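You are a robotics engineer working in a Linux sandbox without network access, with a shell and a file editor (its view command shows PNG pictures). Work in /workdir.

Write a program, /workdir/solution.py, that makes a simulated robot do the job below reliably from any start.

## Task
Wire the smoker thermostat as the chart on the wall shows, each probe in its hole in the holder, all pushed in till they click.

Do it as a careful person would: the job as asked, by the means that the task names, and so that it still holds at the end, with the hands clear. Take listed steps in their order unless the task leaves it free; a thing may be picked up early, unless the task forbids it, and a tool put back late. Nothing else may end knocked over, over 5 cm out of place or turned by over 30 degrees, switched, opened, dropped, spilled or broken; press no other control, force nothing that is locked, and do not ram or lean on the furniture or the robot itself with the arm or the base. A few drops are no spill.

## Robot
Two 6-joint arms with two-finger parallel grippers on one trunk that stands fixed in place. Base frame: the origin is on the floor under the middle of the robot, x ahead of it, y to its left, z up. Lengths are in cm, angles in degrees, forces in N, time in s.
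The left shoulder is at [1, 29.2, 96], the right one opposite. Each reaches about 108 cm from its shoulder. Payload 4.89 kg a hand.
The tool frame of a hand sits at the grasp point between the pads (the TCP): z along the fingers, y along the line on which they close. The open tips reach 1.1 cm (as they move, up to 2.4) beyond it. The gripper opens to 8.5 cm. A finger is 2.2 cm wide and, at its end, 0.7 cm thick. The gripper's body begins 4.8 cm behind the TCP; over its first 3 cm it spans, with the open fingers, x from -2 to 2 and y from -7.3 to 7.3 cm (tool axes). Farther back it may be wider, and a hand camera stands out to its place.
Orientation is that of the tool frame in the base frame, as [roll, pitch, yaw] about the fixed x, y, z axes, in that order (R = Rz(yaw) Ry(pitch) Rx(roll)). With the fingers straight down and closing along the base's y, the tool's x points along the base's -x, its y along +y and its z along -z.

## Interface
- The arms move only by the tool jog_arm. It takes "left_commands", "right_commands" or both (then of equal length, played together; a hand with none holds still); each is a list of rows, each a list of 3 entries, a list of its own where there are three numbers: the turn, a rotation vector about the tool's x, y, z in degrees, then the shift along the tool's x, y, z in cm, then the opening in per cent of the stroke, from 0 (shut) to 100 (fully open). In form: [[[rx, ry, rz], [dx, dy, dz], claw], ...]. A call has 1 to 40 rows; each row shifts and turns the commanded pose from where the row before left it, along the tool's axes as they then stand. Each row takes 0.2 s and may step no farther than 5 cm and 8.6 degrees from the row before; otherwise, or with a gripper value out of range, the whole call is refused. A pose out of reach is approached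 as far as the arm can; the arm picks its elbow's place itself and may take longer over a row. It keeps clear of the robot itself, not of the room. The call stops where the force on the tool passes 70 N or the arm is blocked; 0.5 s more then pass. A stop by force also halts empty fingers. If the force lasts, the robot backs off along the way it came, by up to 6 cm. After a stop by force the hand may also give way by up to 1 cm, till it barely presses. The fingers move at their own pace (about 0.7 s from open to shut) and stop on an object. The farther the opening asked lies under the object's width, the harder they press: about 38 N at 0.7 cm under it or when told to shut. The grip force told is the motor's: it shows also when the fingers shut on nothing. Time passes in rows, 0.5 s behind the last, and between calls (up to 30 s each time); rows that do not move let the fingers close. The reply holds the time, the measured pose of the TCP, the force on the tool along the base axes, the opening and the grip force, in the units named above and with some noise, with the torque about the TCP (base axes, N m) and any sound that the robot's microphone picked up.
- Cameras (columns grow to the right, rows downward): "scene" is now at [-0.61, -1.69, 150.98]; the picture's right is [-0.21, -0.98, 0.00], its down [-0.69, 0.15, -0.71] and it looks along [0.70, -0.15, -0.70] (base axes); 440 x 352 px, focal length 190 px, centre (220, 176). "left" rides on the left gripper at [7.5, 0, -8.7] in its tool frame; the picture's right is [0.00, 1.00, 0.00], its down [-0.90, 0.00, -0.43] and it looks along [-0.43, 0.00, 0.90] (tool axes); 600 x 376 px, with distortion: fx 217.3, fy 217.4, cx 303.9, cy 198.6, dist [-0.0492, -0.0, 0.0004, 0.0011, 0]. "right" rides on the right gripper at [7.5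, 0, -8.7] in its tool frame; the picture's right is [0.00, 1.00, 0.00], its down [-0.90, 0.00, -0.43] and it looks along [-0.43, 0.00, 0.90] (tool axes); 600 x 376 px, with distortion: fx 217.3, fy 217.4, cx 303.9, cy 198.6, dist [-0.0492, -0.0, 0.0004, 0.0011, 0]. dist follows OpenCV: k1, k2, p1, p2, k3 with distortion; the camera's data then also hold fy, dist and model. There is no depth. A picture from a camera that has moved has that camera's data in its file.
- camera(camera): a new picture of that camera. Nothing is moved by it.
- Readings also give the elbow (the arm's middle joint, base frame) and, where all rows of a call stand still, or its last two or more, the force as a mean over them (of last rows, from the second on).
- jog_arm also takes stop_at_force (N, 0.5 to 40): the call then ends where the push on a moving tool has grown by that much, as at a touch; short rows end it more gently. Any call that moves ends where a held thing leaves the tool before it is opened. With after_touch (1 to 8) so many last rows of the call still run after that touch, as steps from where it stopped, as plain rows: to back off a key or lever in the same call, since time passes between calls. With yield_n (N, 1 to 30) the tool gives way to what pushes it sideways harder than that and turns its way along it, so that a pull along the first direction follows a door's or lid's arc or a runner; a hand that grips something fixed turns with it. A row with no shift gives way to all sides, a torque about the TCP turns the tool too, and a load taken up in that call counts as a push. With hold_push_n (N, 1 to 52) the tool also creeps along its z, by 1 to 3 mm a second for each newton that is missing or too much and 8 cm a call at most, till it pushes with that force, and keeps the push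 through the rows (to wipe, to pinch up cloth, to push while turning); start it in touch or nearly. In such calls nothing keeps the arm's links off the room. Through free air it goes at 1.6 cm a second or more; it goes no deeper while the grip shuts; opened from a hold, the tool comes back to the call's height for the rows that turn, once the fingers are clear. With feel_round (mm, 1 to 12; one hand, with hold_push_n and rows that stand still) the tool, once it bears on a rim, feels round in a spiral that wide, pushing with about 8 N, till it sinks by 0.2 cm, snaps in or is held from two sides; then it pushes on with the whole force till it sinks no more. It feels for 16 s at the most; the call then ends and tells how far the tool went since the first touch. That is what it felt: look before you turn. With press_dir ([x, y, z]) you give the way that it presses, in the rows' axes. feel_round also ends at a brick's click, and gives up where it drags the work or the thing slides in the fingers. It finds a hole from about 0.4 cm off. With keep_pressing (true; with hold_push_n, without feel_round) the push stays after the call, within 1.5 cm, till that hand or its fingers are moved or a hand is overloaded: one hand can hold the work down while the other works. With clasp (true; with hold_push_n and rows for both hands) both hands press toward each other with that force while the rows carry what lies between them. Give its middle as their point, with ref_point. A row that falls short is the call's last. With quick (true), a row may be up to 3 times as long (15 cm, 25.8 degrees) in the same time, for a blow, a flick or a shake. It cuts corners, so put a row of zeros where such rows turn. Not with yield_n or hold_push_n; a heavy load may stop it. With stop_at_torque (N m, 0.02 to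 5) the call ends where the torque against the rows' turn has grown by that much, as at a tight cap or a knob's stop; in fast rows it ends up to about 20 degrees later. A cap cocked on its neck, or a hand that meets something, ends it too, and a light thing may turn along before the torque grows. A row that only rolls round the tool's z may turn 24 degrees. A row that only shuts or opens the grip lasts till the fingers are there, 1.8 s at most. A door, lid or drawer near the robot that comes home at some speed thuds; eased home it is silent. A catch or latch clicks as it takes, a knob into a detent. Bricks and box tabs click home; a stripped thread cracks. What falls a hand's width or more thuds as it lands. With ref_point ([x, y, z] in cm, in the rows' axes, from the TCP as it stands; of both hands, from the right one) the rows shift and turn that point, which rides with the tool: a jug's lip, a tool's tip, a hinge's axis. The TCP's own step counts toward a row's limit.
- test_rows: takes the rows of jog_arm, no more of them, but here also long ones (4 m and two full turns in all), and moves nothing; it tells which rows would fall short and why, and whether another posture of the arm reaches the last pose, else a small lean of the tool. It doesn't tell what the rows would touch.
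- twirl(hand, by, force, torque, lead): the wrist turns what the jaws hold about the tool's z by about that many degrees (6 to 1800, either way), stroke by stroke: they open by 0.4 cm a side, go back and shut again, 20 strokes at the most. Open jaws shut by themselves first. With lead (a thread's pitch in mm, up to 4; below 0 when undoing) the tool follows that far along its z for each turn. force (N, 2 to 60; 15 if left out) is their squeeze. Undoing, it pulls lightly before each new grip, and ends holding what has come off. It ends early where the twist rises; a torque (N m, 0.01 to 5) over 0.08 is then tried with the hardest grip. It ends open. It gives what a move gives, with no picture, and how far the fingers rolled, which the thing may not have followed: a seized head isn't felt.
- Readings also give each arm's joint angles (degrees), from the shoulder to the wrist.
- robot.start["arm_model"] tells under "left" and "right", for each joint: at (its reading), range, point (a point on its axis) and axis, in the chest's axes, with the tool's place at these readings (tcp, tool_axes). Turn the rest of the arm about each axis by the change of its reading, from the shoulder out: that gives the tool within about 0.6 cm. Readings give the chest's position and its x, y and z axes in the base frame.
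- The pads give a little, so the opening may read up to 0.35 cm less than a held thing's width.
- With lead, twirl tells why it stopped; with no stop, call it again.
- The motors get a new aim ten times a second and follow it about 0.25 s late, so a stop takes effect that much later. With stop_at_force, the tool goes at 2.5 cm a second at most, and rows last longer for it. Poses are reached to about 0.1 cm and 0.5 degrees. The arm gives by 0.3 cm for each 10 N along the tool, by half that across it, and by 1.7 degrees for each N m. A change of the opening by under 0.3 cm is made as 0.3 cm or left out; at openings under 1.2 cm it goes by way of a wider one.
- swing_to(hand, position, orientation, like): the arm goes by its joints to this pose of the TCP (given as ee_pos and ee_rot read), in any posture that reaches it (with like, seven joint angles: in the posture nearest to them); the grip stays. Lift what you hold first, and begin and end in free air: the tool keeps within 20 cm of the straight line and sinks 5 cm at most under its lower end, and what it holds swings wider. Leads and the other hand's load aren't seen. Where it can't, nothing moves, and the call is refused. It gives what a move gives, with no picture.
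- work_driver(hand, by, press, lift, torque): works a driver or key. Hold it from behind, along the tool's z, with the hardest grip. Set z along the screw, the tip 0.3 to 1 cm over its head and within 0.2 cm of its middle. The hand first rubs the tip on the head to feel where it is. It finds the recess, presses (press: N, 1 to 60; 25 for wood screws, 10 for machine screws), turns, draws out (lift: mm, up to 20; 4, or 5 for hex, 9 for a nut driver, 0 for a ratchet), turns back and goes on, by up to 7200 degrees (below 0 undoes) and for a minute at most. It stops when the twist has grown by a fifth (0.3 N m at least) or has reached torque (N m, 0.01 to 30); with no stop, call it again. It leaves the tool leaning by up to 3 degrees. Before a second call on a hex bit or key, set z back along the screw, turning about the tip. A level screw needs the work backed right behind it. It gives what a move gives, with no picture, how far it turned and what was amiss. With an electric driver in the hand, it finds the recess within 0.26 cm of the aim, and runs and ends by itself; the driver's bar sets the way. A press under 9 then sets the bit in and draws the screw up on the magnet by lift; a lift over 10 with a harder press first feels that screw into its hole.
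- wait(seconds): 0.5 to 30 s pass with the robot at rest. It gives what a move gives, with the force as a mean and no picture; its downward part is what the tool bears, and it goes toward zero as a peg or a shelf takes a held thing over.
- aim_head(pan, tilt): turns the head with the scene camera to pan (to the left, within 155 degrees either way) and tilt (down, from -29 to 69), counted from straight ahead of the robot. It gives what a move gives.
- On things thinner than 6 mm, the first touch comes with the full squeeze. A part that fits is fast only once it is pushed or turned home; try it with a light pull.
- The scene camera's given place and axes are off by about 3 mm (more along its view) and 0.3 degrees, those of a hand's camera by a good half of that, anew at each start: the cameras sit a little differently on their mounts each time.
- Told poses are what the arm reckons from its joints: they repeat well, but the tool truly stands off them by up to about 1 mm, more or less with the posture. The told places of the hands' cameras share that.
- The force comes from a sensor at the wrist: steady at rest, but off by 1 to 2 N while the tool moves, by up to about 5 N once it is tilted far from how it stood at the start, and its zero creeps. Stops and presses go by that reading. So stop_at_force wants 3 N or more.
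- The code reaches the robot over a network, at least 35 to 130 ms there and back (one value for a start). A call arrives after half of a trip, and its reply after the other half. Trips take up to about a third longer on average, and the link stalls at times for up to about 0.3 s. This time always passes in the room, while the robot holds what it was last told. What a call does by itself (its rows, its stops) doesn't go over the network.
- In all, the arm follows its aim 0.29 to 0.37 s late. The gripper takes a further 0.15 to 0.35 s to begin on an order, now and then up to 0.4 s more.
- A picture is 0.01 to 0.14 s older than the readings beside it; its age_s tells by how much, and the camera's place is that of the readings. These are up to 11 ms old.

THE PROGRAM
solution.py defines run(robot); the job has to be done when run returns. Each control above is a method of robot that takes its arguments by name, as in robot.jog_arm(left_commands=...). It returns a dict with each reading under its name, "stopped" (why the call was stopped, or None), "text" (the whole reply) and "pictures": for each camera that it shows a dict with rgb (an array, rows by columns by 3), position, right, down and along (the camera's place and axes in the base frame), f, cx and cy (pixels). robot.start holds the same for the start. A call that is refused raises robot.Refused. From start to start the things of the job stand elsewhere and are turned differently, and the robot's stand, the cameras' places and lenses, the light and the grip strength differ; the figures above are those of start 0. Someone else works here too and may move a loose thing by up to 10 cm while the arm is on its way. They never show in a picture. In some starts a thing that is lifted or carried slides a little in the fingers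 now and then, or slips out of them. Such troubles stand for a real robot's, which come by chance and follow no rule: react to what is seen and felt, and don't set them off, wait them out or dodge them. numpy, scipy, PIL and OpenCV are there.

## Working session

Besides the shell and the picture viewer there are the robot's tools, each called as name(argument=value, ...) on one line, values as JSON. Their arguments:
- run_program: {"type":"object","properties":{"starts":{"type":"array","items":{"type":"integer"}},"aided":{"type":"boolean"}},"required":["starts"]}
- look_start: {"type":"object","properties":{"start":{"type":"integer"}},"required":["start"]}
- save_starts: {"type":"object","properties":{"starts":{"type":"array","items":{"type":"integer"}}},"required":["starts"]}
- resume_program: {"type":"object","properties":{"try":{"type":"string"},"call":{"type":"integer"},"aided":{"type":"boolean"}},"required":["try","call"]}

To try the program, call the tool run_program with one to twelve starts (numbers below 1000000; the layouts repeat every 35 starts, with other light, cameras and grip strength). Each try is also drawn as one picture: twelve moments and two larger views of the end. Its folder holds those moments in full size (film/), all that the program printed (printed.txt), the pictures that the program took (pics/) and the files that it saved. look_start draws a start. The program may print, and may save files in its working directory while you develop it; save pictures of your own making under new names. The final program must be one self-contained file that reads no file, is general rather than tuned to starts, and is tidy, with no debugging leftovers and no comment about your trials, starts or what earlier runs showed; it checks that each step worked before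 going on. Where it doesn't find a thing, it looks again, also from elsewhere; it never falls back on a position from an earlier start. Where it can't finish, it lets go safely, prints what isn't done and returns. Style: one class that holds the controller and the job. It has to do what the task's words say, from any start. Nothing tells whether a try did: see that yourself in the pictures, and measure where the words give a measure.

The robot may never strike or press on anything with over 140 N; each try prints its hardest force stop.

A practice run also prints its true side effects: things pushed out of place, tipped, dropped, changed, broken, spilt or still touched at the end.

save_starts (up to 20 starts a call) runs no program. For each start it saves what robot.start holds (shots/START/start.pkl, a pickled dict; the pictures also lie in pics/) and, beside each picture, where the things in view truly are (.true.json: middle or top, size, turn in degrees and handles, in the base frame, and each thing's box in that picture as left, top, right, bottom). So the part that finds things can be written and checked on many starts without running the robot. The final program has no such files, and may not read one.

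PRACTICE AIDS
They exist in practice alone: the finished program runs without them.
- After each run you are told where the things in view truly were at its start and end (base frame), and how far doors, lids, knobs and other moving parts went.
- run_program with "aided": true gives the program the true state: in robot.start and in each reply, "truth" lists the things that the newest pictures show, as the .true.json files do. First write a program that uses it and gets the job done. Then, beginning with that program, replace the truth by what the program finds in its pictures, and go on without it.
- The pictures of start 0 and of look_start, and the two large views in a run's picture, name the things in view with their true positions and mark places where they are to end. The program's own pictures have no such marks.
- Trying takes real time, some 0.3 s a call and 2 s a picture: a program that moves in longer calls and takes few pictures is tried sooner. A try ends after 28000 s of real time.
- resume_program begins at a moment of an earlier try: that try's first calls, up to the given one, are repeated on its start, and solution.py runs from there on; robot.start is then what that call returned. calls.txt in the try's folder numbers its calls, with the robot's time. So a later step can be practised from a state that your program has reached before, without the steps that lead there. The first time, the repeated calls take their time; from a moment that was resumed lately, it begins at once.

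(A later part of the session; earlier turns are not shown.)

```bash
            if near or daring:
                return grip
            self.rise(hand)
        return None

    def pick(self, grip):
        """Close the fingers on the planned place; tells whether they hold what was meant."""
        hand = grip.hand
        self.set_opening(hand, grip.opening)
        if not self.move(hand, grip.position + [0, 0, self.HOVER - 1.5], grip.rotation, guard=self.GUARD):
            return False
        if self.move(hand, grip.position + [0, 0, 1.6], guard=self.TOUCH):
            self.move(hand, grip.position, guard=self.TOUCH, step=0.25)
        if self.pose(hand)[0][2] > grip.position[2] + 0.45:
            return False
        self.set_opening(hand, 0.0)
        width = self.state[hand + "_opening"]
        if not (0.1 < width < 0.6 if grip.behind else 1.05 < width < 1.85):
            self.set_opening(hand, grip.opening)
            return False
        # The pads centre the plug and line it up; the rest follows from where it lay.
        position, rotation = self.pose(hand)
        grip.held = (grip.place - position) @ rotation * [1, 0, 1]
        axis = self.direction(grip.heading) @ rotation
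        grip.tilt = np.degrees(np.arctan2(axis[2], -axis[0]))
        return True

    def carry(self, grip, place, heading, guard=None, step=3.0):
        """Bring the held point of the lead to a place, with the hand at that heading."""
        rotation = self.attitude(heading, grip.tilt)
        return self.move(grip.hand, place - rotation @ grip.held, rotation, guard or self.GUARD, step)

    def held_place(self, grip):
        position, rotation = self.pose(grip.hand)
        return position + rotation @ grip.held

    def lift_clear(self, grip, height):
        """Raise what is held and draw it back to where it can turn without meeting the devices."""
        place, pin = self.held_place(grip), self.SOCKETS[grip.socket][1]
        back = min(0.0, -(pin + grip.behind + 4.0) - place[0])
        if abs(grip.heading) > 30:
            back = min(back, -11.0 - place[0])
        if back < 0 and place[2] < 2:
            if not (self.shift(grip.hand, [0, 0, 1.5], guard=self.GUARD) and self.shift(grip.hand, [back, 0, 0], guard=self.GUARD)):
                return False
            back = 0.0
        return self.shift(grip.hand, [back, 0, height - self.held_place(grip)[2]], guard=self.GUARD)

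    def put_down(self, view, grip):
        """Lay the held end on a free patch of bench near its socket, pointing at the devices if it can."""
        hand, (y, pin) = grip.hand, self.SOCKETS[grip.socket]
        heading = np.clip(self.wrap(grip.heading), -0.0, 0.0) if not grip.flip else np.copysign(100.0, grip.heading)
        rotation = self.attitude(heading, grip.tilt)
        spots = []
        for dx, dy in product(np.arange(-21, -pin - 5, 2.0), np.arange(-30, 31, 1.5)):
            spot = np.array([dx, y + dy, self.HANDLE_RADIUS])
            crowd = self.crowding(view, spot, heading + grip.flip, np.arange(-3, pin + 2, 0.3), np.arange(-2.6, 2.7, 0.3))
            place = spot - grip.behind * self.direction(heading + grip.flip)
            place[2] = grip.place[2] if grip.behind else self.HANDLE_RADIUS
            if place[0] > -26 and -40 < place[1] < 33:
                spots.append((60 * crowd + np.hypot(dx + pin + 9, dy) / 5 + self.random.random(), place))
        for _, place in sorted(spots, key=lambda spot: spot[0]):
            position = place - rotation @ grip.held
            if self.hand_clearance(position, rotation, 3.0) > 1 and self.arm_cost(hand, position, rotation) < 3:
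                if self.lift_clear(grip, 3.5) and self.carry(grip, place + [0, 0, 2.8], heading):
                    self.carry(grip, place + [0, 0, 0.05], heading, self.TOUCH, 0.3)
                    break
                self.shift(hand, [0, 0, self.HANDLE_RADIUS + 0.1 - self.held_place(grip)[2]], guard=self.TOUCH, step=0.3)
                break
        self.set_opening(hand, 3.0)

    def insert(self, grip):
        """Carry the held end to its socket and push it home; tells whether it clicked and holds."""
        hand, pin = grip.hand, self.SOCKETS[grip.socket][1]
        # Where the held point is when the pin's tip is at the socket's mouth.
        mouth = self.socket_place(grip.socket) + self.socket_shift[hand] - [self.GRIP_BACK + self.HANDLE + pin, 0, 0]
        if not (self.lift_clear(grip, self.CARRY) and self.carry(grip, np.array([mouth[0] - 2.3, mouth[1], self.CARRY]), 0)):
            return False
        grip.heading = 0.0
        front = 0.3 * pin - 0.7
        for y, z in self.SEARCH:
            line = mouth + [0, y, z]
            if not (self.holding(hand) and self.carry(grip, line - [0.8, 0, 0], 0)):
                return False
            self.clicked = False
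            self.carry(grip, line + [min(pin, 1.5), 0, 0], 0, self.GUARD - 1, 0.15)
            depth = self.held_place(grip)[0] - mouth[0]
            if depth > front + 0.15 and self.push_home(grip, mouth[0] + pin):
                return True
            front = max(depth, 0.8) if pin == self.PROBE else depth
            self.shift(hand, [mouth[0] - 0.8 - self.held_place(grip)[0], 0, 0], guard=self.PUSH)
        return False

    def push_home(self, grip, home):
        """Push on till the plug bottoms, then try it with a light pull."""
        hand = grip.hand
        free = home - 1.4 - self.held_place(grip)[0]
        if free > 0.5:
            self.shift(hand, [free, 0, 0], guard=self.GUARD, step=0.3)
        self.shift(hand, [home + 1.2 - self.held_place(grip)[0], 0, 0], guard=self.PUSH, step=0.15)
        if not (self.clicked and self.holding(hand)):
            return False
        start = self.held_place(grip)[0]
        self.shift(hand, [-0.5, 0, 0], guard=4.0, step=0.05)
        return start - self.held_place(grip)[0] < 0.25

    # ------------------------------------------------------------------ the job

    def wire(self, colour):
        """Put both ends of a lead into their sockets."""
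        failures = 0
        while failures < 12:
            sockets = [name for name in self.CHART[colour] if name not in self.seated]
            if not sockets:
                return
            view, ends = self.search(colour, len(sockets))
            if self.SOCKETS[sockets[-1]][1] == self.PROBE and len(sockets) == 2:
                ends.sort(key=lambda end: end.long_pin)
                choices = zip(ends, sockets) if len(ends) == 2 else [(end, sockets[int(end.long_pin > 0.08)]) for end in ends]
            else:
                choices = product(ends, sockets)
            daring = 2.0 * max(0, failures - 1)
            grip = self.plan(view, list(choices), daring, list(self.arms))
            grip = grip and self.approach(view, grip, daring)
            if not (grip and self.pick(grip)):
                failures += 1 if ends else 4
            elif grip.direct and self.insert(grip):
                self.set_opening(grip.hand, 2.5)
                self.seated.add(grip.socket)
                print(f"{colour} lead: clicked into {grip.socket}")
            else:
                failures += 1
                if grip.behind or self.holding(grip.hand):
                    self.put_down(view, grip)
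                self.set_opening(grip.hand, 3.0)

    def run(self):
        try:
            self.locate()
            for colour in self.CHART:
                self.wire(colour)
        except (RuntimeError, self.robot.Refused) as trouble:
            print("stopped:", trouble)
        if self.working:
            self.park(self.working)
        missing = [f"{colour} lead in {name}" for colour, names in self.CHART.items() for name in names
                   if name not in self.seated]
        print("not done: " + ", ".join(missing) if missing else "all five leads are wired")


def run(robot):
    ThermostatWiring(robot).run()
E
cat > tmp/off.py <<'E'
# offline helpers: build views from saved replies
import sys; sys.path[:0]=['/workdir','/workdir/tmp']
from data import *
import importlib, main
from main import ThermostatWiring as TW
from scipy.spatial.transform import Rotation
np.set_printoptions(precision=2,suppress=True,linewidth=200)
class Fake:
    Refused=ValueError
    def __init__(s): s.start=pickle.load(open('/workdir/shots/0/start.pkl','rb'))
    def camera(s,camera): return {'pictures':{camera:s.pic}}
def ctl(X=0,Y=0):
    c=TW(Fake()); c.origin=np.array([X,Y,74.]); return c
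def view(c,p,hand='left',opening=8.5):
    # tool pose from the camera pose
    Rc=np.array([p['right'],p['down'],p['along']]).T
    Rt=np.array([[0,1,0],[-0.9026,0,-0.4305],[-0.4305,0,0.9026]]).T
    R=Rc@Rt.T; P=p['position']-R@[7.47,0,-8.65]
    c.state=dict(c.state); c.state[hand+'_ee_pos']=P; c.state[hand+'_ee_rot']=Rotation.from_matrix(R).as_euler('xyz',degrees=True); c.state[hand+'_opening']=opening
    c.robot.pic=p; v=c.look(hand); v.rgb=p['rgb']; return v
def pk(f):
    r=pickle.load(open(f,'rb')); return list(r['pictures'].values())[0]
E
cat > tmp/t.py <<'E'
import sys; sys.path.insert(0,'tmp')
from off import *
import time
for s in (0,2,5,11,17,23,25,28):
    X,Y=station(s); c=ctl(); v=view(c,pk(f'runs/008_start{s}/c0.pkl'))
    b=c.find_battery(v); print(s,'battery err',None if b is None else b-[X,Y+26,0],end=' ')
    if s in (11,23,25):
      for h in ('left','right'):
        c=ctl(X+0.7,Y-0.5); vs=[view(c,pk(f'runs/008_start{s}/h_{h}{i}.pkl')) for i in (0,1)]
        f=c.fit_sockets(vs); print(h,[len(c.find_holes(v)) for v in vs],None if f is None else f+[.7,-.5,0,0],end=' ')
    print()
for s in (0,2,5,11,17,23,25,28):
    X,Y=station(s); c=ctl(X,Y); T=start_ends(s)
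    for n in ('o_left0','o_left1','o_right0','o_right1'):
        if s not in (11,23,25) : continue
        v=c.classify(view(c,pk(f'runs/008_start{s}/{n}.pkl')))
        out=[];t0=time.time()
        for col in c.CHART:
            for e in c.find_ends([v],col,v.tool[0],34):
                t=min([t for t in T if t['col']==col],key=lambda t:np.linalg.norm(t['c']-c.origin-e.place))
                out.append(f"{col[:3]}{t['pin']} d{np.linalg.norm(t['c']-c.origin-e.place):.2f} h{c.wrap(e.heading-t['h']):.0f} m{e.match:.2f} p{e.long_pin:.2f}")
        print(s,n,f'{time.time()-t0:.1f}s',' | '.join(out))
E
python3 tmp/t.py
```

```text
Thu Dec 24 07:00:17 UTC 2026
0 battery err [ 0.31 -0.06  0.  ] 
2 battery err [0.29 0.34 0.  ] 
5 battery err [ 0.49 -0.02  0.  ] 
11 battery err [ 0.86 -0.29  0.  ] left [15, 8] [-0.12 -0.07  0.04  0.14] right [16, 10] [-0.2  -0.18  0.   -0.02] 
17 battery err [ 0.64 -0.36  0.  ] 
23 battery err [0.39 0.18 0.  ] left [17, 10] [ 0.12  0.03 -0.31  0.25] right [15, 10] [ 0.08  0.12  0.15 -0.  ] 
25 battery err [ 0.57 -0.03  0.  ] left [12, 11] [-0.26 -0.09  0.23  0.14] right [12, 12] [-0.31 -0.09 -0.36 -0.06] 
28 battery err [ 0.88 -0.52  0.  ] 
11 o_left0 3.6s blu1.4 d0.15 h-1 m0.97 p0.01 | red5.0 d0.13 h-2 m0.99 p0.17 | red1.4 d0.12 h0 m0.97 p0.02 | whi1.0 d0.19 h-2 m0.97 p0.00 | whi1.0 d0.13 h1 m0.96 p0.01 | whi1.0 d36.69 h12 m0.70 p0.00 | whi1.0 d31.13 h-81 m0.55 p0.01 | bla1.0 d0.15 h0 m0.76 p0.01 | bla1.0 d0.21 h-1 m0.75 p0.01 | bla1.0 d22.74 h-58 m0.65 p0.05
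11 o_left1 6.3s blu5.0 d0.10 h-3 m0.97 p0.16 | blu1.4 d0.16 h-0 m0.96 p0.01 | yel5.0 d0.14 h-0 m0.96 p0.22 | yel1.4 d0.18 h-1 m0.96 p0.01 | red5.0 d0.12 h-1 m0.96 p0.16 | red1.4 d0.12 h1 m0.96 p0.05 | whi1.0 d0.11 h0 m0.96 p0.02 | whi1.0 d25.71 h-179 m0.96 p0.01 | whi1.0 d0.06 h2 m0.95 p0.02 | whi1.0 d10.93 h-135 m0.89 p0.01 | bla1.0 d0.08 h2 m0.68 p0.01 | bla1.0 d0.09 h2 m0.65 p0.01
11 o_right0 6.3s blu1.4 d0.29 h2 m0.90 p0.01 | blu5.0 d0.21 h-0 m0.88 p0.10 | yel5.0 d0.31 h-3 m0.92 p0.16 | yel1.4 d0.35 h0 m0.88 p0.01 | red1.4 d0.26 h3 m0.95 p0.02 | red5.0 d0.27 h0 m0.93 p0.13 | whi1.0 d0.05 h7 m0.74 p0.01 | whi1.0 d36.95 h151 m0.72 p0.01 | whi1.0 d39.34 h-28 m0.56 p0.13
11 o_right1 5.4s blu5.0 d0.14 h-2 m0.93 p0.14 | blu1.4 d0.24 h1 m0.88 p0.00 | yel5.0 d0.21 h-1 m0.78 p0.25 | yel1.4 d0.38 h-4 m0.70 p0.01 | red5.0 d0.18 h-1 m0.96 p0.09 | red1.4 d0.18 h2 m0.95 p0.01 | whi1.0 d0.13 h2 m0.89 p0.01 | whi1.0 d0.10 h4 m0.86 p0.00 | whi1.0 d19.36 h42 m0.67 p0.01 | bla1.0 d0.10 h3 m0.63 p0.01 | bla1.0 d9.96 h-129 m0.55 p0.06
23 o_left0 3.8s blu1.4 d0.39 h-1 m0.98 p0.00 | red5.0 d0.33 h-3 m1.00 p0.16 | red1.4 d0.28 h-0 m0.97 p0.01 | whi1.0 d0.13 h0 m0.94 p0.01 | whi1.0 d0.20 h-1 m0.92 p0.01 | whi1.0 d22.42 h-102 m0.90 p0.02 | bla1.0 d0.14 h1 m0.81 p0.02 | bla1.0 d0.16 h-0 m0.78 p0.03 | bla1.0 d26.83 h-162 m0.66 p0.02 | bla1.0 d28.48 h-49 m0.55 p0.03
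23 o_left1 5.7s blu5.0 d0.33 h-2 m0.96 p0.19 | blu1.4 d0.18 h-0 m0.96 p0.01 | yel1.4 d0.48 h-1 m0.99 p0.02 | yel5.0 d0.53 h-3 m0.99 p0.18 | red1.4 d0.09 h2 m0.96 p0.03 | red5.0 d0.11 h-2 m0.95 p0.13 | whi1.0 d0.09 h0 m0.94 p0.02 | whi1.0 d0.13 h1 m0.93 p0.01 | whi1.0 d24.75 h147 m0.92 p0.01 | bla1.0 d0.39 h-1 m0.74 p0.01 | bla1.0 d0.35 h2 m0.74 p0.01
23 o_right0 4.8s blu1.4 d0.29 h1 m0.90 p0.01 | blu5.0 d0.35 h-1 m0.89 p0.11 | yel1.4 d0.30 h1 m0.95 p0.02 | yel5.0 d0.36 h-1 m0.95 p0.19 | red5.0 d0.36 h-1 m0.97 p0.10 | red1.4 d0.41 h3 m0.95 p0.01 | whi1.0 d0.64 h3 m0.80 p0.01 | whi1.0 d37.98 h-50 m0.59 p0.16
23 o_right1 5.7s blu5.0 d0.29 h-2 m0.95 p0.19 | blu1.4 d0.26 h0 m0.92 p0.01 | yel1.4 d0.24 h-0 m0.98 p0.03 | yel5.0 d0.29 h-2 m0.97 p0.16 | red5.0 d0.31 h-1 m0.97 p0.08 | red1.4 d0.33 h2 m0.96 p0.01 | whi1.0 d0.50 h1 m0.91 p0.01 | whi1.0 d0.44 h3 m0.91 p0.02 | whi1.0 d42.55 h-84 m0.77 p0.02 | whi1.0 d21.12 h10 m0.61 p0.03 | bla1.0 d0.60 h4 m0.64 p0.02 | bla1.0 d0.54 h4 m0.61 p0.01
25 o_left0 4.1s blu1.4 d0.38 h-0 m0.98 p0.01 | blu5.0 d0.46 h-3 m0.97 p0.19 | red5.0 d0.38 h-2 m1.00 p0.18 | red5.0 d5.19 h0 m0.97 p0.01 | whi1.0 d0.33 h-1 m0.94 p0.01 | whi1.0 d0.30 h1 m0.92 p0.02 | whi1.0 d26.04 h108 m0.79 p0.22 | whi1.0 d32.03 h-149 m0.79 p0.13 | bla1.0 d0.18 h-1 m0.82 p0.01 | bla1.0 d0.16 h2 m0.77 p0.01 | bla1.0 d29.35 h-109 m0.68 p0.02 | bla1.0 d16.58 h125 m0.53 p0.01
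25 o_left1 5.0s blu5.0 d0.31 h-2 m0.97 p0.19 | blu1.4 d0.25 h0 m0.96 p0.01 | yel5.0 d0.41 h-1 m0.99 p0.19 | yel1.4 d0.38 h-1 m0.99 p0.01 | red5.0 d5.24 h2 m0.96 p0.02 | red5.0 d0.23 h-1 m0.94 p0.17 | whi1.0 d0.16 h3 m0.91 p0.01 | whi1.0 d0.18 h1 m0.90 p0.01 | whi1.0 d27.17 h-140 m0.80 p0.10 | whi1.0 d20.70 h75 m0.77 p0.00 | bla1.0 d25.28 h79 m0.81 p0.02 | bla1.0 d0.17 h3 m0.77 p0.01 | bla1.0 d0.19 h0 m0.70 p0.00 | bla1.0 d16.43 h26 m0.57 p0.01
25 o_right0 6.0s blu1.4 d0.46 h2 m0.91 p0.01 | blu5.0 d0.38 h-1 m0.90 p0.12 | yel5.0 d0.43 h-3 m0.95 p0.14 | yel1.4 d0.39 h1 m0.95 p0.01 | red5.0 d4.70 h4 m0.97 p0.01 | red5.0 d0.61 h0 m0.97 p0.11 | whi1.0 d0.43 h7 m0.81 p0.00 | whi1.0 d42.66 h-2 m0.62 p0.16 | whi1.0 d62.37 h115 m0.53 p0.08 | bla1.0 d23.32 h92 m0.93 p0.22
25 o_right1 5.5s blu5.0 d0.31 h-2 m0.91 p0.14 | blu1.4 d0.35 h1 m0.89 p0.01 | yel1.4 d0.35 h-1 m0.86 p0.01 | yel5.0 d0.38 h-4 m0.63 p0.18 | red5.0 d0.41 h-1 m0.97 p0.10 | red5.0 d4.93 h2 m0.96 p0.00 | whi1.0 d0.33 h3 m0.87 p0.01 | whi1.0 d0.38 h6 m0.86 p0.00 | whi1.0 d38.09 h120 m0.85 p0.15 | whi1.0 d44.30 h-23 m0.76 p0.27 | bla1.0 d0.46 h6 m0.70 p0.01 | bla1.0 d0.40 h2 m0.65 p0.00
```

```bash
cd /workdir && ls && wc -l main.py
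```

```text
main.py
pics
runs
shots
solution.py
start0
tmp
780 main.py
```

```bash
cd /workdir && cat -n main.py | sed -n 1,420p
```

```text
     1	"""Wire the smoker thermostat as the chart on the wall shows.
     2	
     3	Lengths are in cm, angles in degrees, forces in N. Once the row of devices is found, all
     4	geometry is in the bench frame: its origin lies on the bench top under the PIT socket,
     5	x points into the sockets, y to the left and z up.
     6	"""
     7	from itertools import product
     8	from types import SimpleNamespace
     9	
    10	import cv2
    11	import numpy as np
    12	from scipy.optimize import least_squares
    13	from scipy.spatial.transform import Rotation
    14	
    15	
    16	class ThermostatWiring:
    17	    # The wall chart: each lead's thermostat socket and its other socket, in working order.
    18	    CHART = {"blue": ("FLAT", "HOLDER C"), "yellow": ("POINT", "HOLDER A"), "red": ("PIT", "HOLDER B"),
    19	             "white": ("FAN", "BLOWER"), "black": ("POWER", "BATTERY")}
    20	
    21	    # The sockets: place along the row of devices, and length of the pin that each one takes.
    22	    BARREL, JACK, PROBE = 1.0, 1.4, 5.0
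    23	    SOCKETS = {"BATTERY": (26.0, BARREL), "BLOWER": (15.8, BARREL), "POWER": (7.6, BARREL), "FAN": (3.8, BARREL),
    24	               "PIT": (0.0, JACK), "FLAT": (-3.8, JACK), "POINT": (-7.6, JACK),
    25	               "HOLDER A": (-14.1, PROBE), "HOLDER B": (-18.3, PROBE), "HOLDER C": (-22.5, PROBE)}
    26	    SOCKET_HEIGHT = 5.0
    27	    BENCH_HEIGHT = 74.0
    28	
    29	    # Fixed things to keep clear of, each as its lowest and highest corner.
    30	    DEVICES = [((0, 21.7, 0), (9.7, 30.2, 8.5)), ((0, 11.3, 0), (12, 20.2, 12)), ((3, 13, 0), (9, 18.5, 16)),
    31	               ((0, -10, 0), (13, 10, 12)), ((0, -24.8, 0), (9.7, -11.8, 8.5))]
    32	    ROOM = [((21.5, -99, -99), (99, 99, 199)), ((-199, -99, -99), (99, -56, 199)),
    33	            ((-199, -99, -99), (-38, -44, 199)), ((-45, 39, 0), (22, 99, 5))]
    34	
    35	    # A lead's end, measured from the middle of its handle: boot, handle and pin in a line.
    36	    HANDLE, HANDLE_RADIUS, BOOT, BOOT_RADIUS, CABLE_RADIUS = 1.5, 0.68, 1.0, 0.36, 0.19
    37	
    38	    # The gripper.
    39	    STROKE, FINGER_REACH = 8.5, 2.46
    40	    TILT = 15.0             # forward lean of the fingers on a plug that is to be pushed in
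    41	    GRIP_BACK = 0.25        # the pads sit this far behind the handle's middle
    42	    HOVER, CARRY, CRUISE = 7.0, 8.0, 21.0
    43	
    44	    # Forces at which a move ends: in transit, at a touch, and pushing a plug home.
    45	    GUARD, TOUCH, PUSH = 10.0, 5.0, 30.0
    46	
    47	    # Where to try the pin (y, z), round the place at which the socket is expected.
    48	    SEARCH = [(0, 0), (0, 0.27), (0, -0.27), (0.24, 0.13), (-0.24, 0.13), (0.24, -0.14), (-0.24, -0.14),
    49	              (0, 0.54), (0, -0.54), (0, 0.8)]
    50	
    51	    def __init__(self, robot):
    52	        self.robot = robot
    53	        self.state = robot.start
    54	        self.arms = robot.start["arm_model"]
    55	        self.chest = np.array(robot.start["chest position"]), np.array(robot.start["chest axes"]).T
    56	        self.origin, self.axes = np.array([0.0, 0.0, self.BENCH_HEIGHT]), np.eye(3)
    57	        self.aim = {hand: self.pose(hand) for hand in self.arms}
    58	        self.opening = dict.fromkeys(self.arms, self.STROKE)
    59	        self.socket_shift = {}
    60	        self.working = None
    61	        self.seated = set()
    62	        self.clicked = False
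    63	        self.random = np.random.default_rng(0)
    64	
    65	    # ------------------------------------------------------------------ moving
    66	
    67	    @staticmethod
    68	    def attitude(heading, tilt, roll=0.0):
    69	        """Fingers down and leaning by tilt toward the heading, with the hand camera trailing."""
    70	        return Rotation.from_euler("yxz", [180 - tilt, roll, heading], degrees=True).as_matrix()
    71	
    72	    @staticmethod
    73	    def direction(heading, pitch=0.0):
    74	        heading, pitch = np.radians([heading, pitch])
    75	        return np.array([np.cos(heading) * np.cos(pitch), np.sin(heading) * np.cos(pitch), np.sin(pitch)])
    76	
    77	    @staticmethod
    78	    def wrap(angle):
    79	        return (angle + 180.0) % 360.0 - 180.0
    80	
    81	    def pose(self, hand):
    82	        turn = Rotation.from_euler("xyz", self.state[hand + "_ee_rot"], degrees=True).as_matrix()
    83	        return (np.array(self.state[hand + "_ee_pos"]) - self.origin) @ self.axes, self.axes.T @ turn
    84	
    85	    def jog(self, hand, steps, **options):
    86	        """Play (turn, shift) steps with the present opening; tells whether they ran to their end."""
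    87	        claw = 100 * self.opening[hand] / self.STROKE
    88	        rows = [[list(map(float, turn)), list(map(float, shift)), claw] for turn, shift in steps]
    89	        for first in range(0, len(rows), 40):
    90	            self.state = self.robot.jog_arm(**{hand + "_commands": rows[first:first + 40]}, **options)
    91	            self.clicked |= any(sound in str(self.state.get("heard")) for sound in ("snap", "click"))
    92	            if self.state["stopped"]:
    93	                self.aim[hand] = self.pose(hand)
    94	                return False
    95	        return True
    96	
    97	    def move(self, hand, position, rotation=None, guard=None, step=3.0):
    98	        """Go in a straight line, with a guard only till the force grows by that much."""
    99	        start, frame = self.aim[hand]
   100	        rotation = frame if rotation is None else rotation
   101	        shift = position - start
   102	        turn = Rotation.from_matrix(frame.T @ rotation).as_rotvec(degrees=True)
   103	        count = int(max(np.linalg.norm(shift) / step, np.linalg.norm(turn) / (4 if guard else 7))) + 1
   104	        steps = []
   105	        for _ in range(count):
   106	            steps.append((turn / count, frame.T @ shift / count))
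   107	            frame = frame @ Rotation.from_rotvec(turn / count, degrees=True).as_matrix()
   108	        if not self.jog(hand, steps, **({"stop_at_force": guard} if guard else {})):
   109	            return False
   110	        # The pose told scatters round the commanded one, so the aim follows it only in part.
   111	        reached, frame = self.pose(hand)
   112	        miss, twist = reached - position, Rotation.from_matrix(frame @ rotation.T).as_rotvec()
   113	        gain = 0.3 if np.linalg.norm(miss) < 0.25 and np.linalg.norm(twist) < 0.02 else 1.0
   114	        self.aim[hand] = position + gain * miss, Rotation.from_rotvec(gain * twist).as_matrix() @ rotation
   115	        return np.linalg.norm(miss) < 1.0
   116	
   117	    def shift(self, hand, by, **options):
   118	        return self.move(hand, self.aim[hand][0] + by, **options)
   119	
   120	    def set_opening(self, hand, opening):
   121	        if opening != self.opening[hand]:
   122	            self.opening[hand] = opening
   123	            self.jog(hand, [(np.zeros(3), np.zeros(3))])
   124	
   125	    def rise(self, hand):
   126	        """Draw the hand out backward along its fingers till it is over the devices."""
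   127	        position, rotation = self.aim[hand]
   128	        back = rotation[:, 2] / rotation[2, 2]
   129	        if position[2] < 9.5:
   130	            self.shift(hand, back * min(4.0, 10.0 - position[2]), guard=2 * self.GUARD)
   131	        if self.aim[hand][0][2] < 14.5:
   132	            self.shift(hand, back * (15.5 - self.aim[hand][0][2]), step=2.0)
   133	
   134	    def travel(self, hand, position, rotation):
   135	        """Take the empty hand to a pose, going over the devices and with the other hand out of the way."""
   136	        if self.working not in (None, hand):
   137	            self.park(self.working)
   138	        self.working = hand
   139	        self.rise(hand)
   140	        above = np.array([position[0], position[1], max(position[2], 15.5)])
   141	        if not self.move(hand, above, rotation):
   142	            return False
   143	        return above[2] == position[2] or self.move(hand, position, guard=self.GUARD)
   144	
   145	    def park(self, hand):
   146	        self.rise(hand)
   147	        self.move(hand, np.array([-28.0, 46.0 if hand == "left" else -22.0, 33.0]), self.attitude(0, 0))
   148	        self.working = None
   149	
   150	    # ------------------------------------------------------------------ reach and clearance
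   151	
   152	    def chain(self, hand, angles):
   153	        """The tool's pose, and a point on each joint's axis and that axis, in the chest's frame."""
   154	        arm = self.arms[hand]
   155	        points, axes = np.array(arm["point"]), np.array(arm["axis"])
   156	        turns = Rotation.from_rotvec(axes * (angles - arm["at"])[:, None], degrees=True).as_matrix()
   157	        frame, offset = np.eye(3), np.zeros(3)
   158	        for joint, turn in enumerate(turns):
   159	            point = points[joint].copy()
   160	            points[joint], axes[joint] = frame @ point + offset, frame @ axes[joint]
   161	            offset, frame = offset + frame @ (point - turn @ point), frame @ turn
   162	        return frame @ arm["tcp"] + offset, frame @ np.transpose(arm["tool_axes"]), points, axes
   163	
   164	    def posture(self, hand, position, rotation):
   165	        """Joint angles and joint places for a pose, or None if the arm doesn't reach it with ease."""
   166	        chest, chest_axes = self.chest
   167	        goal = (self.axes @ position + self.origin - chest) @ chest_axes
   168	        goal_frame = chest_axes.T @ self.axes @ rotation
   169	        heading = np.degrees(np.arctan2(-goal_frame[0, 1], goal_frame[1, 1]))
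   170	        angles = np.array([10.0, 40.0, 0.0, 80.0, 125.0, 90.0, 10 + (heading if hand == "left" else -heading)])
   171	        for _ in range(25):
   172	            tool, frame, points, axes = self.chain(hand, angles)
   173	            error = np.r_[goal - tool, 30 * Rotation.from_matrix(goal_frame @ frame.T).as_rotvec()]
   174	            if np.linalg.norm(error) < 0.1:
   175	                low, high = np.transpose(self.arms[hand]["range"])
   176	                if angles[3] < 22 or np.any((low < high) & ((angles < low + 4) | (angles > high - 4))):
   177	                    return None
   178	                return angles, (points @ chest_axes.T + chest - self.origin) @ self.axes
   179	            jacobian = np.vstack([np.cross(axes, tool - points).T, 30 * axes.T])
   180	            change = np.degrees(np.linalg.solve(jacobian.T @ jacobian + 0.5 * np.eye(7), jacobian.T @ error))
   181	            angles = angles + change * min(1.0, 20 / np.abs(change).max())
   182	        return None
   183	
   184	    def outline(self, z, opening):
   185	        """Half the gripper's size along the tool's x and y at the tool's z."""
   186	        levels, gap = [-24, -14, -8.5, -7.8, -5.5, -3, -1.4, 0.5, self.FINGER_REACH], opening / 2
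   187	        return (np.interp(z, levels, [5, 4, 3.8, 2, 2, 1.9, 1.4, 1.1, 1.1]),
   188	                np.interp(z, levels, [5, 4, 6.5, 7.2, 7.2, gap + 3.8, gap + 1.9, gap + 1.2, gap + 0.7]))
   189	
   190	    def hull(self, opening):
   191	        """Points on the gripper and its camera, in the tool's frame."""
   192	        z = np.r_[np.linspace(self.FINGER_REACH, -9, 13), -11, -14, -19, -24]
   193	        deep, wide = self.outline(z, opening)
   194	        sides = [np.c_[i * deep, j * wide, z] for i, j in product((-1, 0, 1), (-1, -0.5, 0, 0.5, 1))]
   195	        return np.vstack([*sides, list(product((6, 10), (-2.5, 2.5), (-7.5, -13)))])
   196	
   197	    @staticmethod
   198	    def distance(points, boxes):
   199	        """Each point's distance from the nearest box, below zero inside one."""
   200	        low, high = np.transpose(np.array(boxes, float), (1, 0, 2))
   201	        out = np.maximum(low - points[:, None], points[:, None] - high)
   202	        return (np.linalg.norm(np.maximum(out, 0), axis=2) + np.minimum(out.max(2), 0)).min(1)
   203	
   204	    def hand_clearance(self, position, rotation, opening):
   205	        plugs = [((-5, y - 0.7, 4.2), (0, y + 0.7, 5.7)) for y, _ in map(self.SOCKETS.get, self.seated)]
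   206	        return self.distance(self.hull(opening) @ rotation.T + position, self.DEVICES + self.ROOM + plugs).min()
   207	
   208	    def arm_cost(self, hand, position, rotation):
   209	        """How strained the arm is at a pose; infinite if it is out of reach or too near the room."""
   210	        posture = self.posture(hand, position, rotation)
   211	        if posture is None:
   212	            return np.inf
   213	        angles, points = posture
   214	        links = np.vstack([np.linspace(points[3], points[4], 12), points[5:]])
   215	        radii = np.r_[7.0, np.full(10, 5.0), 6.5, 6.0, 6.0]
   216	        room = (self.distance(links, self.ROOM + self.DEVICES) - radii).min()
   217	        return np.inf if room < 1.0 else max(0.0, 3.0 - room) + max(0.0, 50 - angles[3]) / 8
   218	
   219	    # ------------------------------------------------------------------ pictures
   220	
   221	    def look(self, hand):
   222	        """A picture of the hand's camera, with the camera's and the tool's pose in the bench frame."""
   223	        picture = self.robot.camera(camera=hand)["pictures"][hand]
   224	        return SimpleNamespace(
   225	            log=np.log(cv2.GaussianBlur(picture["rgb"].astype(np.float32), (0, 0), 0.7) + 6),
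   226	            eye=(picture["position"] - self.origin) @ self.axes,
   227	            frame=np.array([picture["right"], picture["down"], picture["along"]]) @ self.axes,
   228	            lens=np.array([[picture["f"], 0, picture["cx"]], [0, picture.get("fy", picture["f"]), picture["cy"]],
   229	                           [0, 0, 1.0]]),
   230	            dist=np.array(picture.get("dist", np.zeros(5)), float), tool=self.pose(hand),
   231	            opening=self.state[hand + "_opening"])
   232	
   233	    @staticmethod
   234	    def project(view, points):
   235	        x, y, z = np.moveaxis((points - view.eye) @ view.frame.T, -1, 0)
   236	        x, y = x / np.maximum(z, 1e-3), y / np.maximum(z, 1e-3)
   237	        k1, k2, p1, p2, k3 = view.dist
   238	        r = np.minimum(x * x + y * y, 5.0)
   239	        scale = 1 + r * (k1 + r * (k2 + r * k3))
   240	        x, y = x * scale + 2 * p1 * x * y + p2 * (r + 2 * x * x), y * scale + p1 * (r + 2 * y * y) + 2 * p2 * x * y
   241	        return x * view.lens[0, 0] + view.lens[0, 2], y * view.lens[1, 1] + view.lens[1, 2]
   242	
   243	    @staticmethod
   244	    def rays(view, u, v):
   245	        flat = cv2.undistortPoints(np.c_[u, v].astype(float)[:, None], view.lens, view.dist)[:, 0]
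   246	        rays = np.c_[flat, np.ones(len(flat))] @ view.frame
   247	        return rays / np.linalg.norm(rays, axis=1, keepdims=True)
   248	
   249	    def sample(self, view, layer, points):
   250	        """A picture layer's values at a two-dimensional array of points."""
   251	        u, v = self.project(view, points)
   252	        return cv2.remap(layer, u.astype(np.float32), v.astype(np.float32), cv2.INTER_LINEAR,
   253	                         borderMode=cv2.BORDER_REPLICATE)
   254	
   255	    def visible(self, view, points):
   256	        """Which points lie in the picture and not behind the gripper."""
   257	        u, v = self.project(view, points)
   258	        seen = (u > 1) & (v > 1) & (u < view.log.shape[1] - 2) & (v < view.log.shape[0] - 2)
   259	        position, rotation = view.tool
   260	        eye, sight = (view.eye - position) @ rotation, (points - view.eye) @ rotation
   261	        for plane in (2.0, 1.1, 0.0, -1.1):
   262	            share = (plane - eye[0]) / np.minimum(sight[..., 0], -1e-6)
   263	            y, z = np.abs(eye[1] + share * sight[..., 1]), eye[2] + share * sight[..., 2]
   264	            deep, wide = self.outline(z, view.opening)
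   265	            gap = (y < view.opening / 2 - 0.25) & (z > -4.2)
   266	            seen &= (share > 1) | (z > self.FINGER_REACH + 0.3) | (y > wide + 0.4) | (deep < plane) | gap
   267	        return seen
   268	
   269	    @staticmethod
   270	    def raster(x, y, z):
   271	        return np.squeeze(np.stack(np.meshgrid(x, y, z, indexing="ij"), -1))
   272	
   273	    def classify(self, view):
   274	        """Add to the view how much each pixel looks like each lead, judged against the wood round it."""
   275	        red, green, blue = np.moveaxis(view.log, -1, 0)
   276	        features = np.dstack([red - green, blue - green, view.log.max(2)])
   277	        bench = self.raster(np.arange(-26, -1, 0.5), np.arange(-50, 34, 0.5), 0.0)
   278	        seen = self.visible(view, bench)
   279	        wood = np.median(self.sample(view, features, bench)[seen], axis=0)
   280	        off = features - wood
   281	        weight = ((np.abs(off[..., 0]) < 0.09) & (np.abs(off[..., 1] + 0.03) < 0.15) & (off[..., 2] > -1.5))
   282	        weight = weight.astype(np.float32)
   283	        near = cv2.GaussianBlur(off * weight[..., None], (0, 0), 9) / (cv2.GaussianBlur(weight, (0, 0), 9) + 1e-4)[..., None]
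   284	        a, b, light = np.moveaxis(off - near, -1, 0)
   285	
   286	        def ramp(value, low, high):
   287	            return np.clip((value - low) / (high - low), 0, 1).astype(np.float32)
   288	
   289	        plain = ramp(a, -0.45, -0.33) * ramp(a, 0.2, 0.08) * ramp(b, 0.68, 0.54) * ramp(b, -0.25, -0.1)
   290	        view.grey = np.clip(b, -0.1, 0.4).astype(np.float32) * plain
   291	        view.dark = plain * ramp(light, -0.3, -0.75)
   292	        view.paint = {"red": ramp(a, 0.12, 0.5), "blue": ramp(b - a, 0.6, 1.1), "yellow": ramp(b, -0.15, -0.5),
   293	                      "white": plain * ramp(b - a, 0.14, 0.42) * ramp(light, -0.45, -0.2),
   294	                      "black": view.dark * ramp(b - a, 0.03, 0.25)}
   295	        view.clutter = np.max(list(view.paint.values()), axis=0)
   296	        return view
   297	
   298	    # ------------------------------------------------------------------ finding the sockets
   299	
   300	    def find_battery(self, view):
   301	        """The middle of the green battery's lower front edge, or None."""
   302	        red, green, blue = np.moveaxis(view.log, -1, 0)
   303	        mask = ((green - red > 0.03) & (green - blue > 0.2) & (green > 3.3)).astype(np.uint8)
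   304	        count, labels, stats, _ = cv2.connectedComponentsWithStats(cv2.morphologyEx(mask, cv2.MORPH_OPEN, np.ones((3, 3))))
   305	        blobs = [labels == label for label in range(1, count) if stats[label, cv2.CC_STAT_AREA] > 150]
   306	        for blob in sorted(blobs, key=lambda blob: -np.mean((green - red)[blob])):
   307	            rays = self.rays(view, *np.nonzero(blob)[::-1])
   308	            if rays[:, 2].max() > -0.1:
   309	                continue
   310	            foot, top = (view.eye + rays * (height - view.eye[2]) / rays[:, 2:] for height in (0.0, 8.5))
   311	            front, back = np.percentile(foot[:, 0], 0.5), np.percentile(top[:, 0], 99.5)
   312	            right, left = np.percentile(foot[foot[:, 0] < front + 2, 1], [1, 99])
   313	            if 6.5 < left - right < 10.5 and 7.5 < back - front < 12:
   314	                return np.array([front, (left + right) / 2, 0.0])
   315	        return None
   316	
   317	    def find_holes(self, view):
   318	        """Rays to the dark round spots on the device fronts."""
   319	        scale = 20
   320	        face = self.raster(0.0, np.arange(-30, 34, 1 / scale), self.SOCKET_HEIGHT + np.arange(-3.5, 3.5, 1 / scale))
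   321	        light = cv2.GaussianBlur(self.sample(view, view.log[..., 1], face), (0, 0), 0.1 * scale)
   322	        turns = np.radians(np.arange(0, 360, 30))
   323	        ring = [np.roll(light, np.round(0.7 * scale * np.array([np.cos(t), np.sin(t)])).astype(int), (0, 1)) for t in turns]
   324	        spot = np.min(ring, axis=0) - light - (np.max(ring, axis=0) - np.min(ring, axis=0)) / 2
   325	        clear = cv2.erode(self.visible(view, face).astype(np.uint8), np.ones((19, 19)), borderValue=0)
   326	        holes = []
   327	        for i, j in np.argwhere((spot == cv2.dilate(spot, np.ones((21, 21)))) & (spot > 0.08) & (clear > 0)):
   328	            patch = np.s_[i - 9:i + 10, j - 9:j + 10]
   329	            depth = light[patch].max() - light[patch]
   330	            weight = np.maximum(depth - depth[9, 9] / 2, 0)
   331	            holes.append(np.tensordot(weight, face[patch]) / weight.sum() - view.eye)
   332	        return np.reshape([hole / np.linalg.norm(hole) for hole in holes], (-1, 3))
   333	
   334	    def socket_place(self, name):
   335	        return np.array([0.0, self.SOCKETS[name][0], self.SOCKET_HEIGHT])
   336	
   337	    def fit_sockets(self, views):
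   338	        """Shift and turn of the row of sockets that explain the holes in the views, or None."""
   339	        sockets = np.array([self.socket_place(name) for name in self.SOCKETS])
   340	        found = [(view.eye, ray) for view in views for ray in self.find_holes(view)]
   341	        if len(found) < 6:
   342	            return None
   343	        eyes, rays = map(np.array, zip(*found))
   344	
   345	        def misses(guess):
   346	            turn = Rotation.from_euler("z", guess[3], degrees=True).as_matrix()
   347	            along = rays @ turn
   348	            start = (eyes - guess[:3]) @ turn
   349	            gaps = (start - along * start[:, :1] / along[:, :1])[:, None, 1:] - sockets[:, 1:]
   350	            return gaps[np.arange(len(gaps)), np.linalg.norm(gaps, axis=2).argmin(1)]
   351	
   352	        guess = min(((x, y, 0, 0) for x, y in product(np.arange(-2.4, 2.5, 0.3), np.arange(-1.8, 1.9, 0.3))),
   353	                    key=lambda guess: np.minimum(np.linalg.norm(misses(guess), axis=1), 0.7).sum())
   354	        guess = least_squares(lambda guess: misses(guess).ravel(), guess, loss="cauchy", f_scale=0.08).x
   355	        matched = np.linalg.norm(misses(guess), axis=1) < 0.2
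   356	        return guess if matched.sum() >= 6 and abs(guess[2]) < 0.8 else None
   357	
   358	    def socket_views(self, hand, back):
   359	        self.set_opening(hand, self.STROKE)
   360	        for y in (21.0, 6.0) if hand == "left" else (-2.0, -16.0):
   361	            if self.travel(hand, np.array([-back, y, 10.5]), self.attitude(0, 28)):
   362	                yield self.look(hand)
   363	
   364	    def locate(self):
   365	        """Set the bench frame: roughly by the green battery, then by the sockets themselves."""
   366	        for x, y in ((58, 8), (54, 22), (54, -4), (45, 10)):
   367	            self.origin, self.axes = np.array([0.0, 0.0, self.BENCH_HEIGHT]), np.eye(3)
   368	            self.aim = {hand: self.pose(hand) for hand in self.arms}
   369	            self.travel("left", np.array([x, y, 27.0]), self.attitude(0, 25))
   370	            battery = self.find_battery(self.look("left"))
   371	            if battery is None:
   372	                continue
   373	            self.origin = self.origin + battery - [0, self.SOCKETS["BATTERY"][0], 0]
   374	            self.aim = {hand: self.pose(hand) for hand in self.arms}
   375	            fit = self.fit_sockets(self.socket_views("left", 11.0))
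   376	            if fit is None:
   377	                self.rise("left")
   378	                continue
   379	            self.origin = self.origin + [fit[0], fit[1], 0]
   380	            self.axes = Rotation.from_euler("z", fit[3], degrees=True).as_matrix()
   381	            self.aim = {hand: self.pose(hand) for hand in self.arms}
   382	            self.socket_shift["left"] = np.zeros(3)
   383	            for back in (9.0, 12.0, 7.0):
   384	                fit = self.fit_sockets(self.socket_views("right", back))
   385	                if fit is not None:
   386	                    self.socket_shift["right"] = np.array([fit[0], fit[1], 0.0])
   387	                    return
   388	        raise RuntimeError("the sockets were not found")
   389	
   390	    # ------------------------------------------------------------------ finding the ends of a lead
   391	
   392	    def spot_ends(self, view, colour, centre, reach):
   393	        """Rough places and headings of that colour's handles within reach of the centre."""
   394	        scale = 6
   395	        x = np.arange(max(centre[0] - reach - 4, -33), min(centre[0] + reach + 4, 21), 1 / scale)
   396	        y = np.arange(max(centre[1] - reach - 4, -56), min(centre[1] + reach + 4, 46), 1 / scale)
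   397	        bench = self.raster(x, y, self.HANDLE_RADIUS)
   398	        seen = self.visible(view, bench)
   399	        paint, dark = (self.sample(view, layer, bench) * seen for layer in (view.paint[colour], view.dark))
   400	        dx, dy = np.mgrid[-4 * scale:4 * scale + 1, -4 * scale:4 * scale + 1] / scale
   401	        scores = []
   402	        for heading in range(0, 360, 10):
   403	            cos, sin, _ = self.direction(heading)
   404	            along, across = dx * cos + dy * sin, np.abs(dy * cos - dx * sin)
   405	
   406	            def band(first, last, inner, outer):
   407	                inside = (along > first) & (along < last) & (across >= inner) & (across < outer)
   408	                return inside / inside.sum()
   409	
   410	            body = (band(-1.4, 1.4, 0, 0.55) - 0.8 * band(-1.4, 1.4, 0.95, 1.4) - 0.25 * band(1.9, 3.0, 0, 0.5)
   411	                    + 0.15 * band(-3.8, -2.7, 0, 0.25))
   412	            boot = 0.3 * band(-2.4, -1.6, 0, 0.3) - 0.15 * band(1.6, 2.4, 0, 0.3)
   413	            scores.append(cv2.filter2D(paint, -1, body) + cv2.filter2D(dark, -1, boot))
   414	        best, headings = np.max(scores, axis=0), 10.0 * np.argmax(scores, axis=0)
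   415	        flat = bench.reshape(-1, 3)
   416	        free = (self.distance(flat, self.DEVICES) > 0.3) & (np.linalg.norm(flat[:, :2] - centre[:2], axis=1) < reach)
   417	        best *= (free & (flat[:, 0] > -29)).reshape(best.shape)
   418	        peaks = np.argwhere((best == cv2.dilate(best, np.ones((13, 13)))) & (best > 0.45))
   419	        return [SimpleNamespace(colour=colour, place=bench[i, j], heading=self.wrap(headings[i, j]), pitch=0.0)
   420	                for i, j in sorted(peaks, key=lambda peak: -best[tuple(peak)])[:4]]
```

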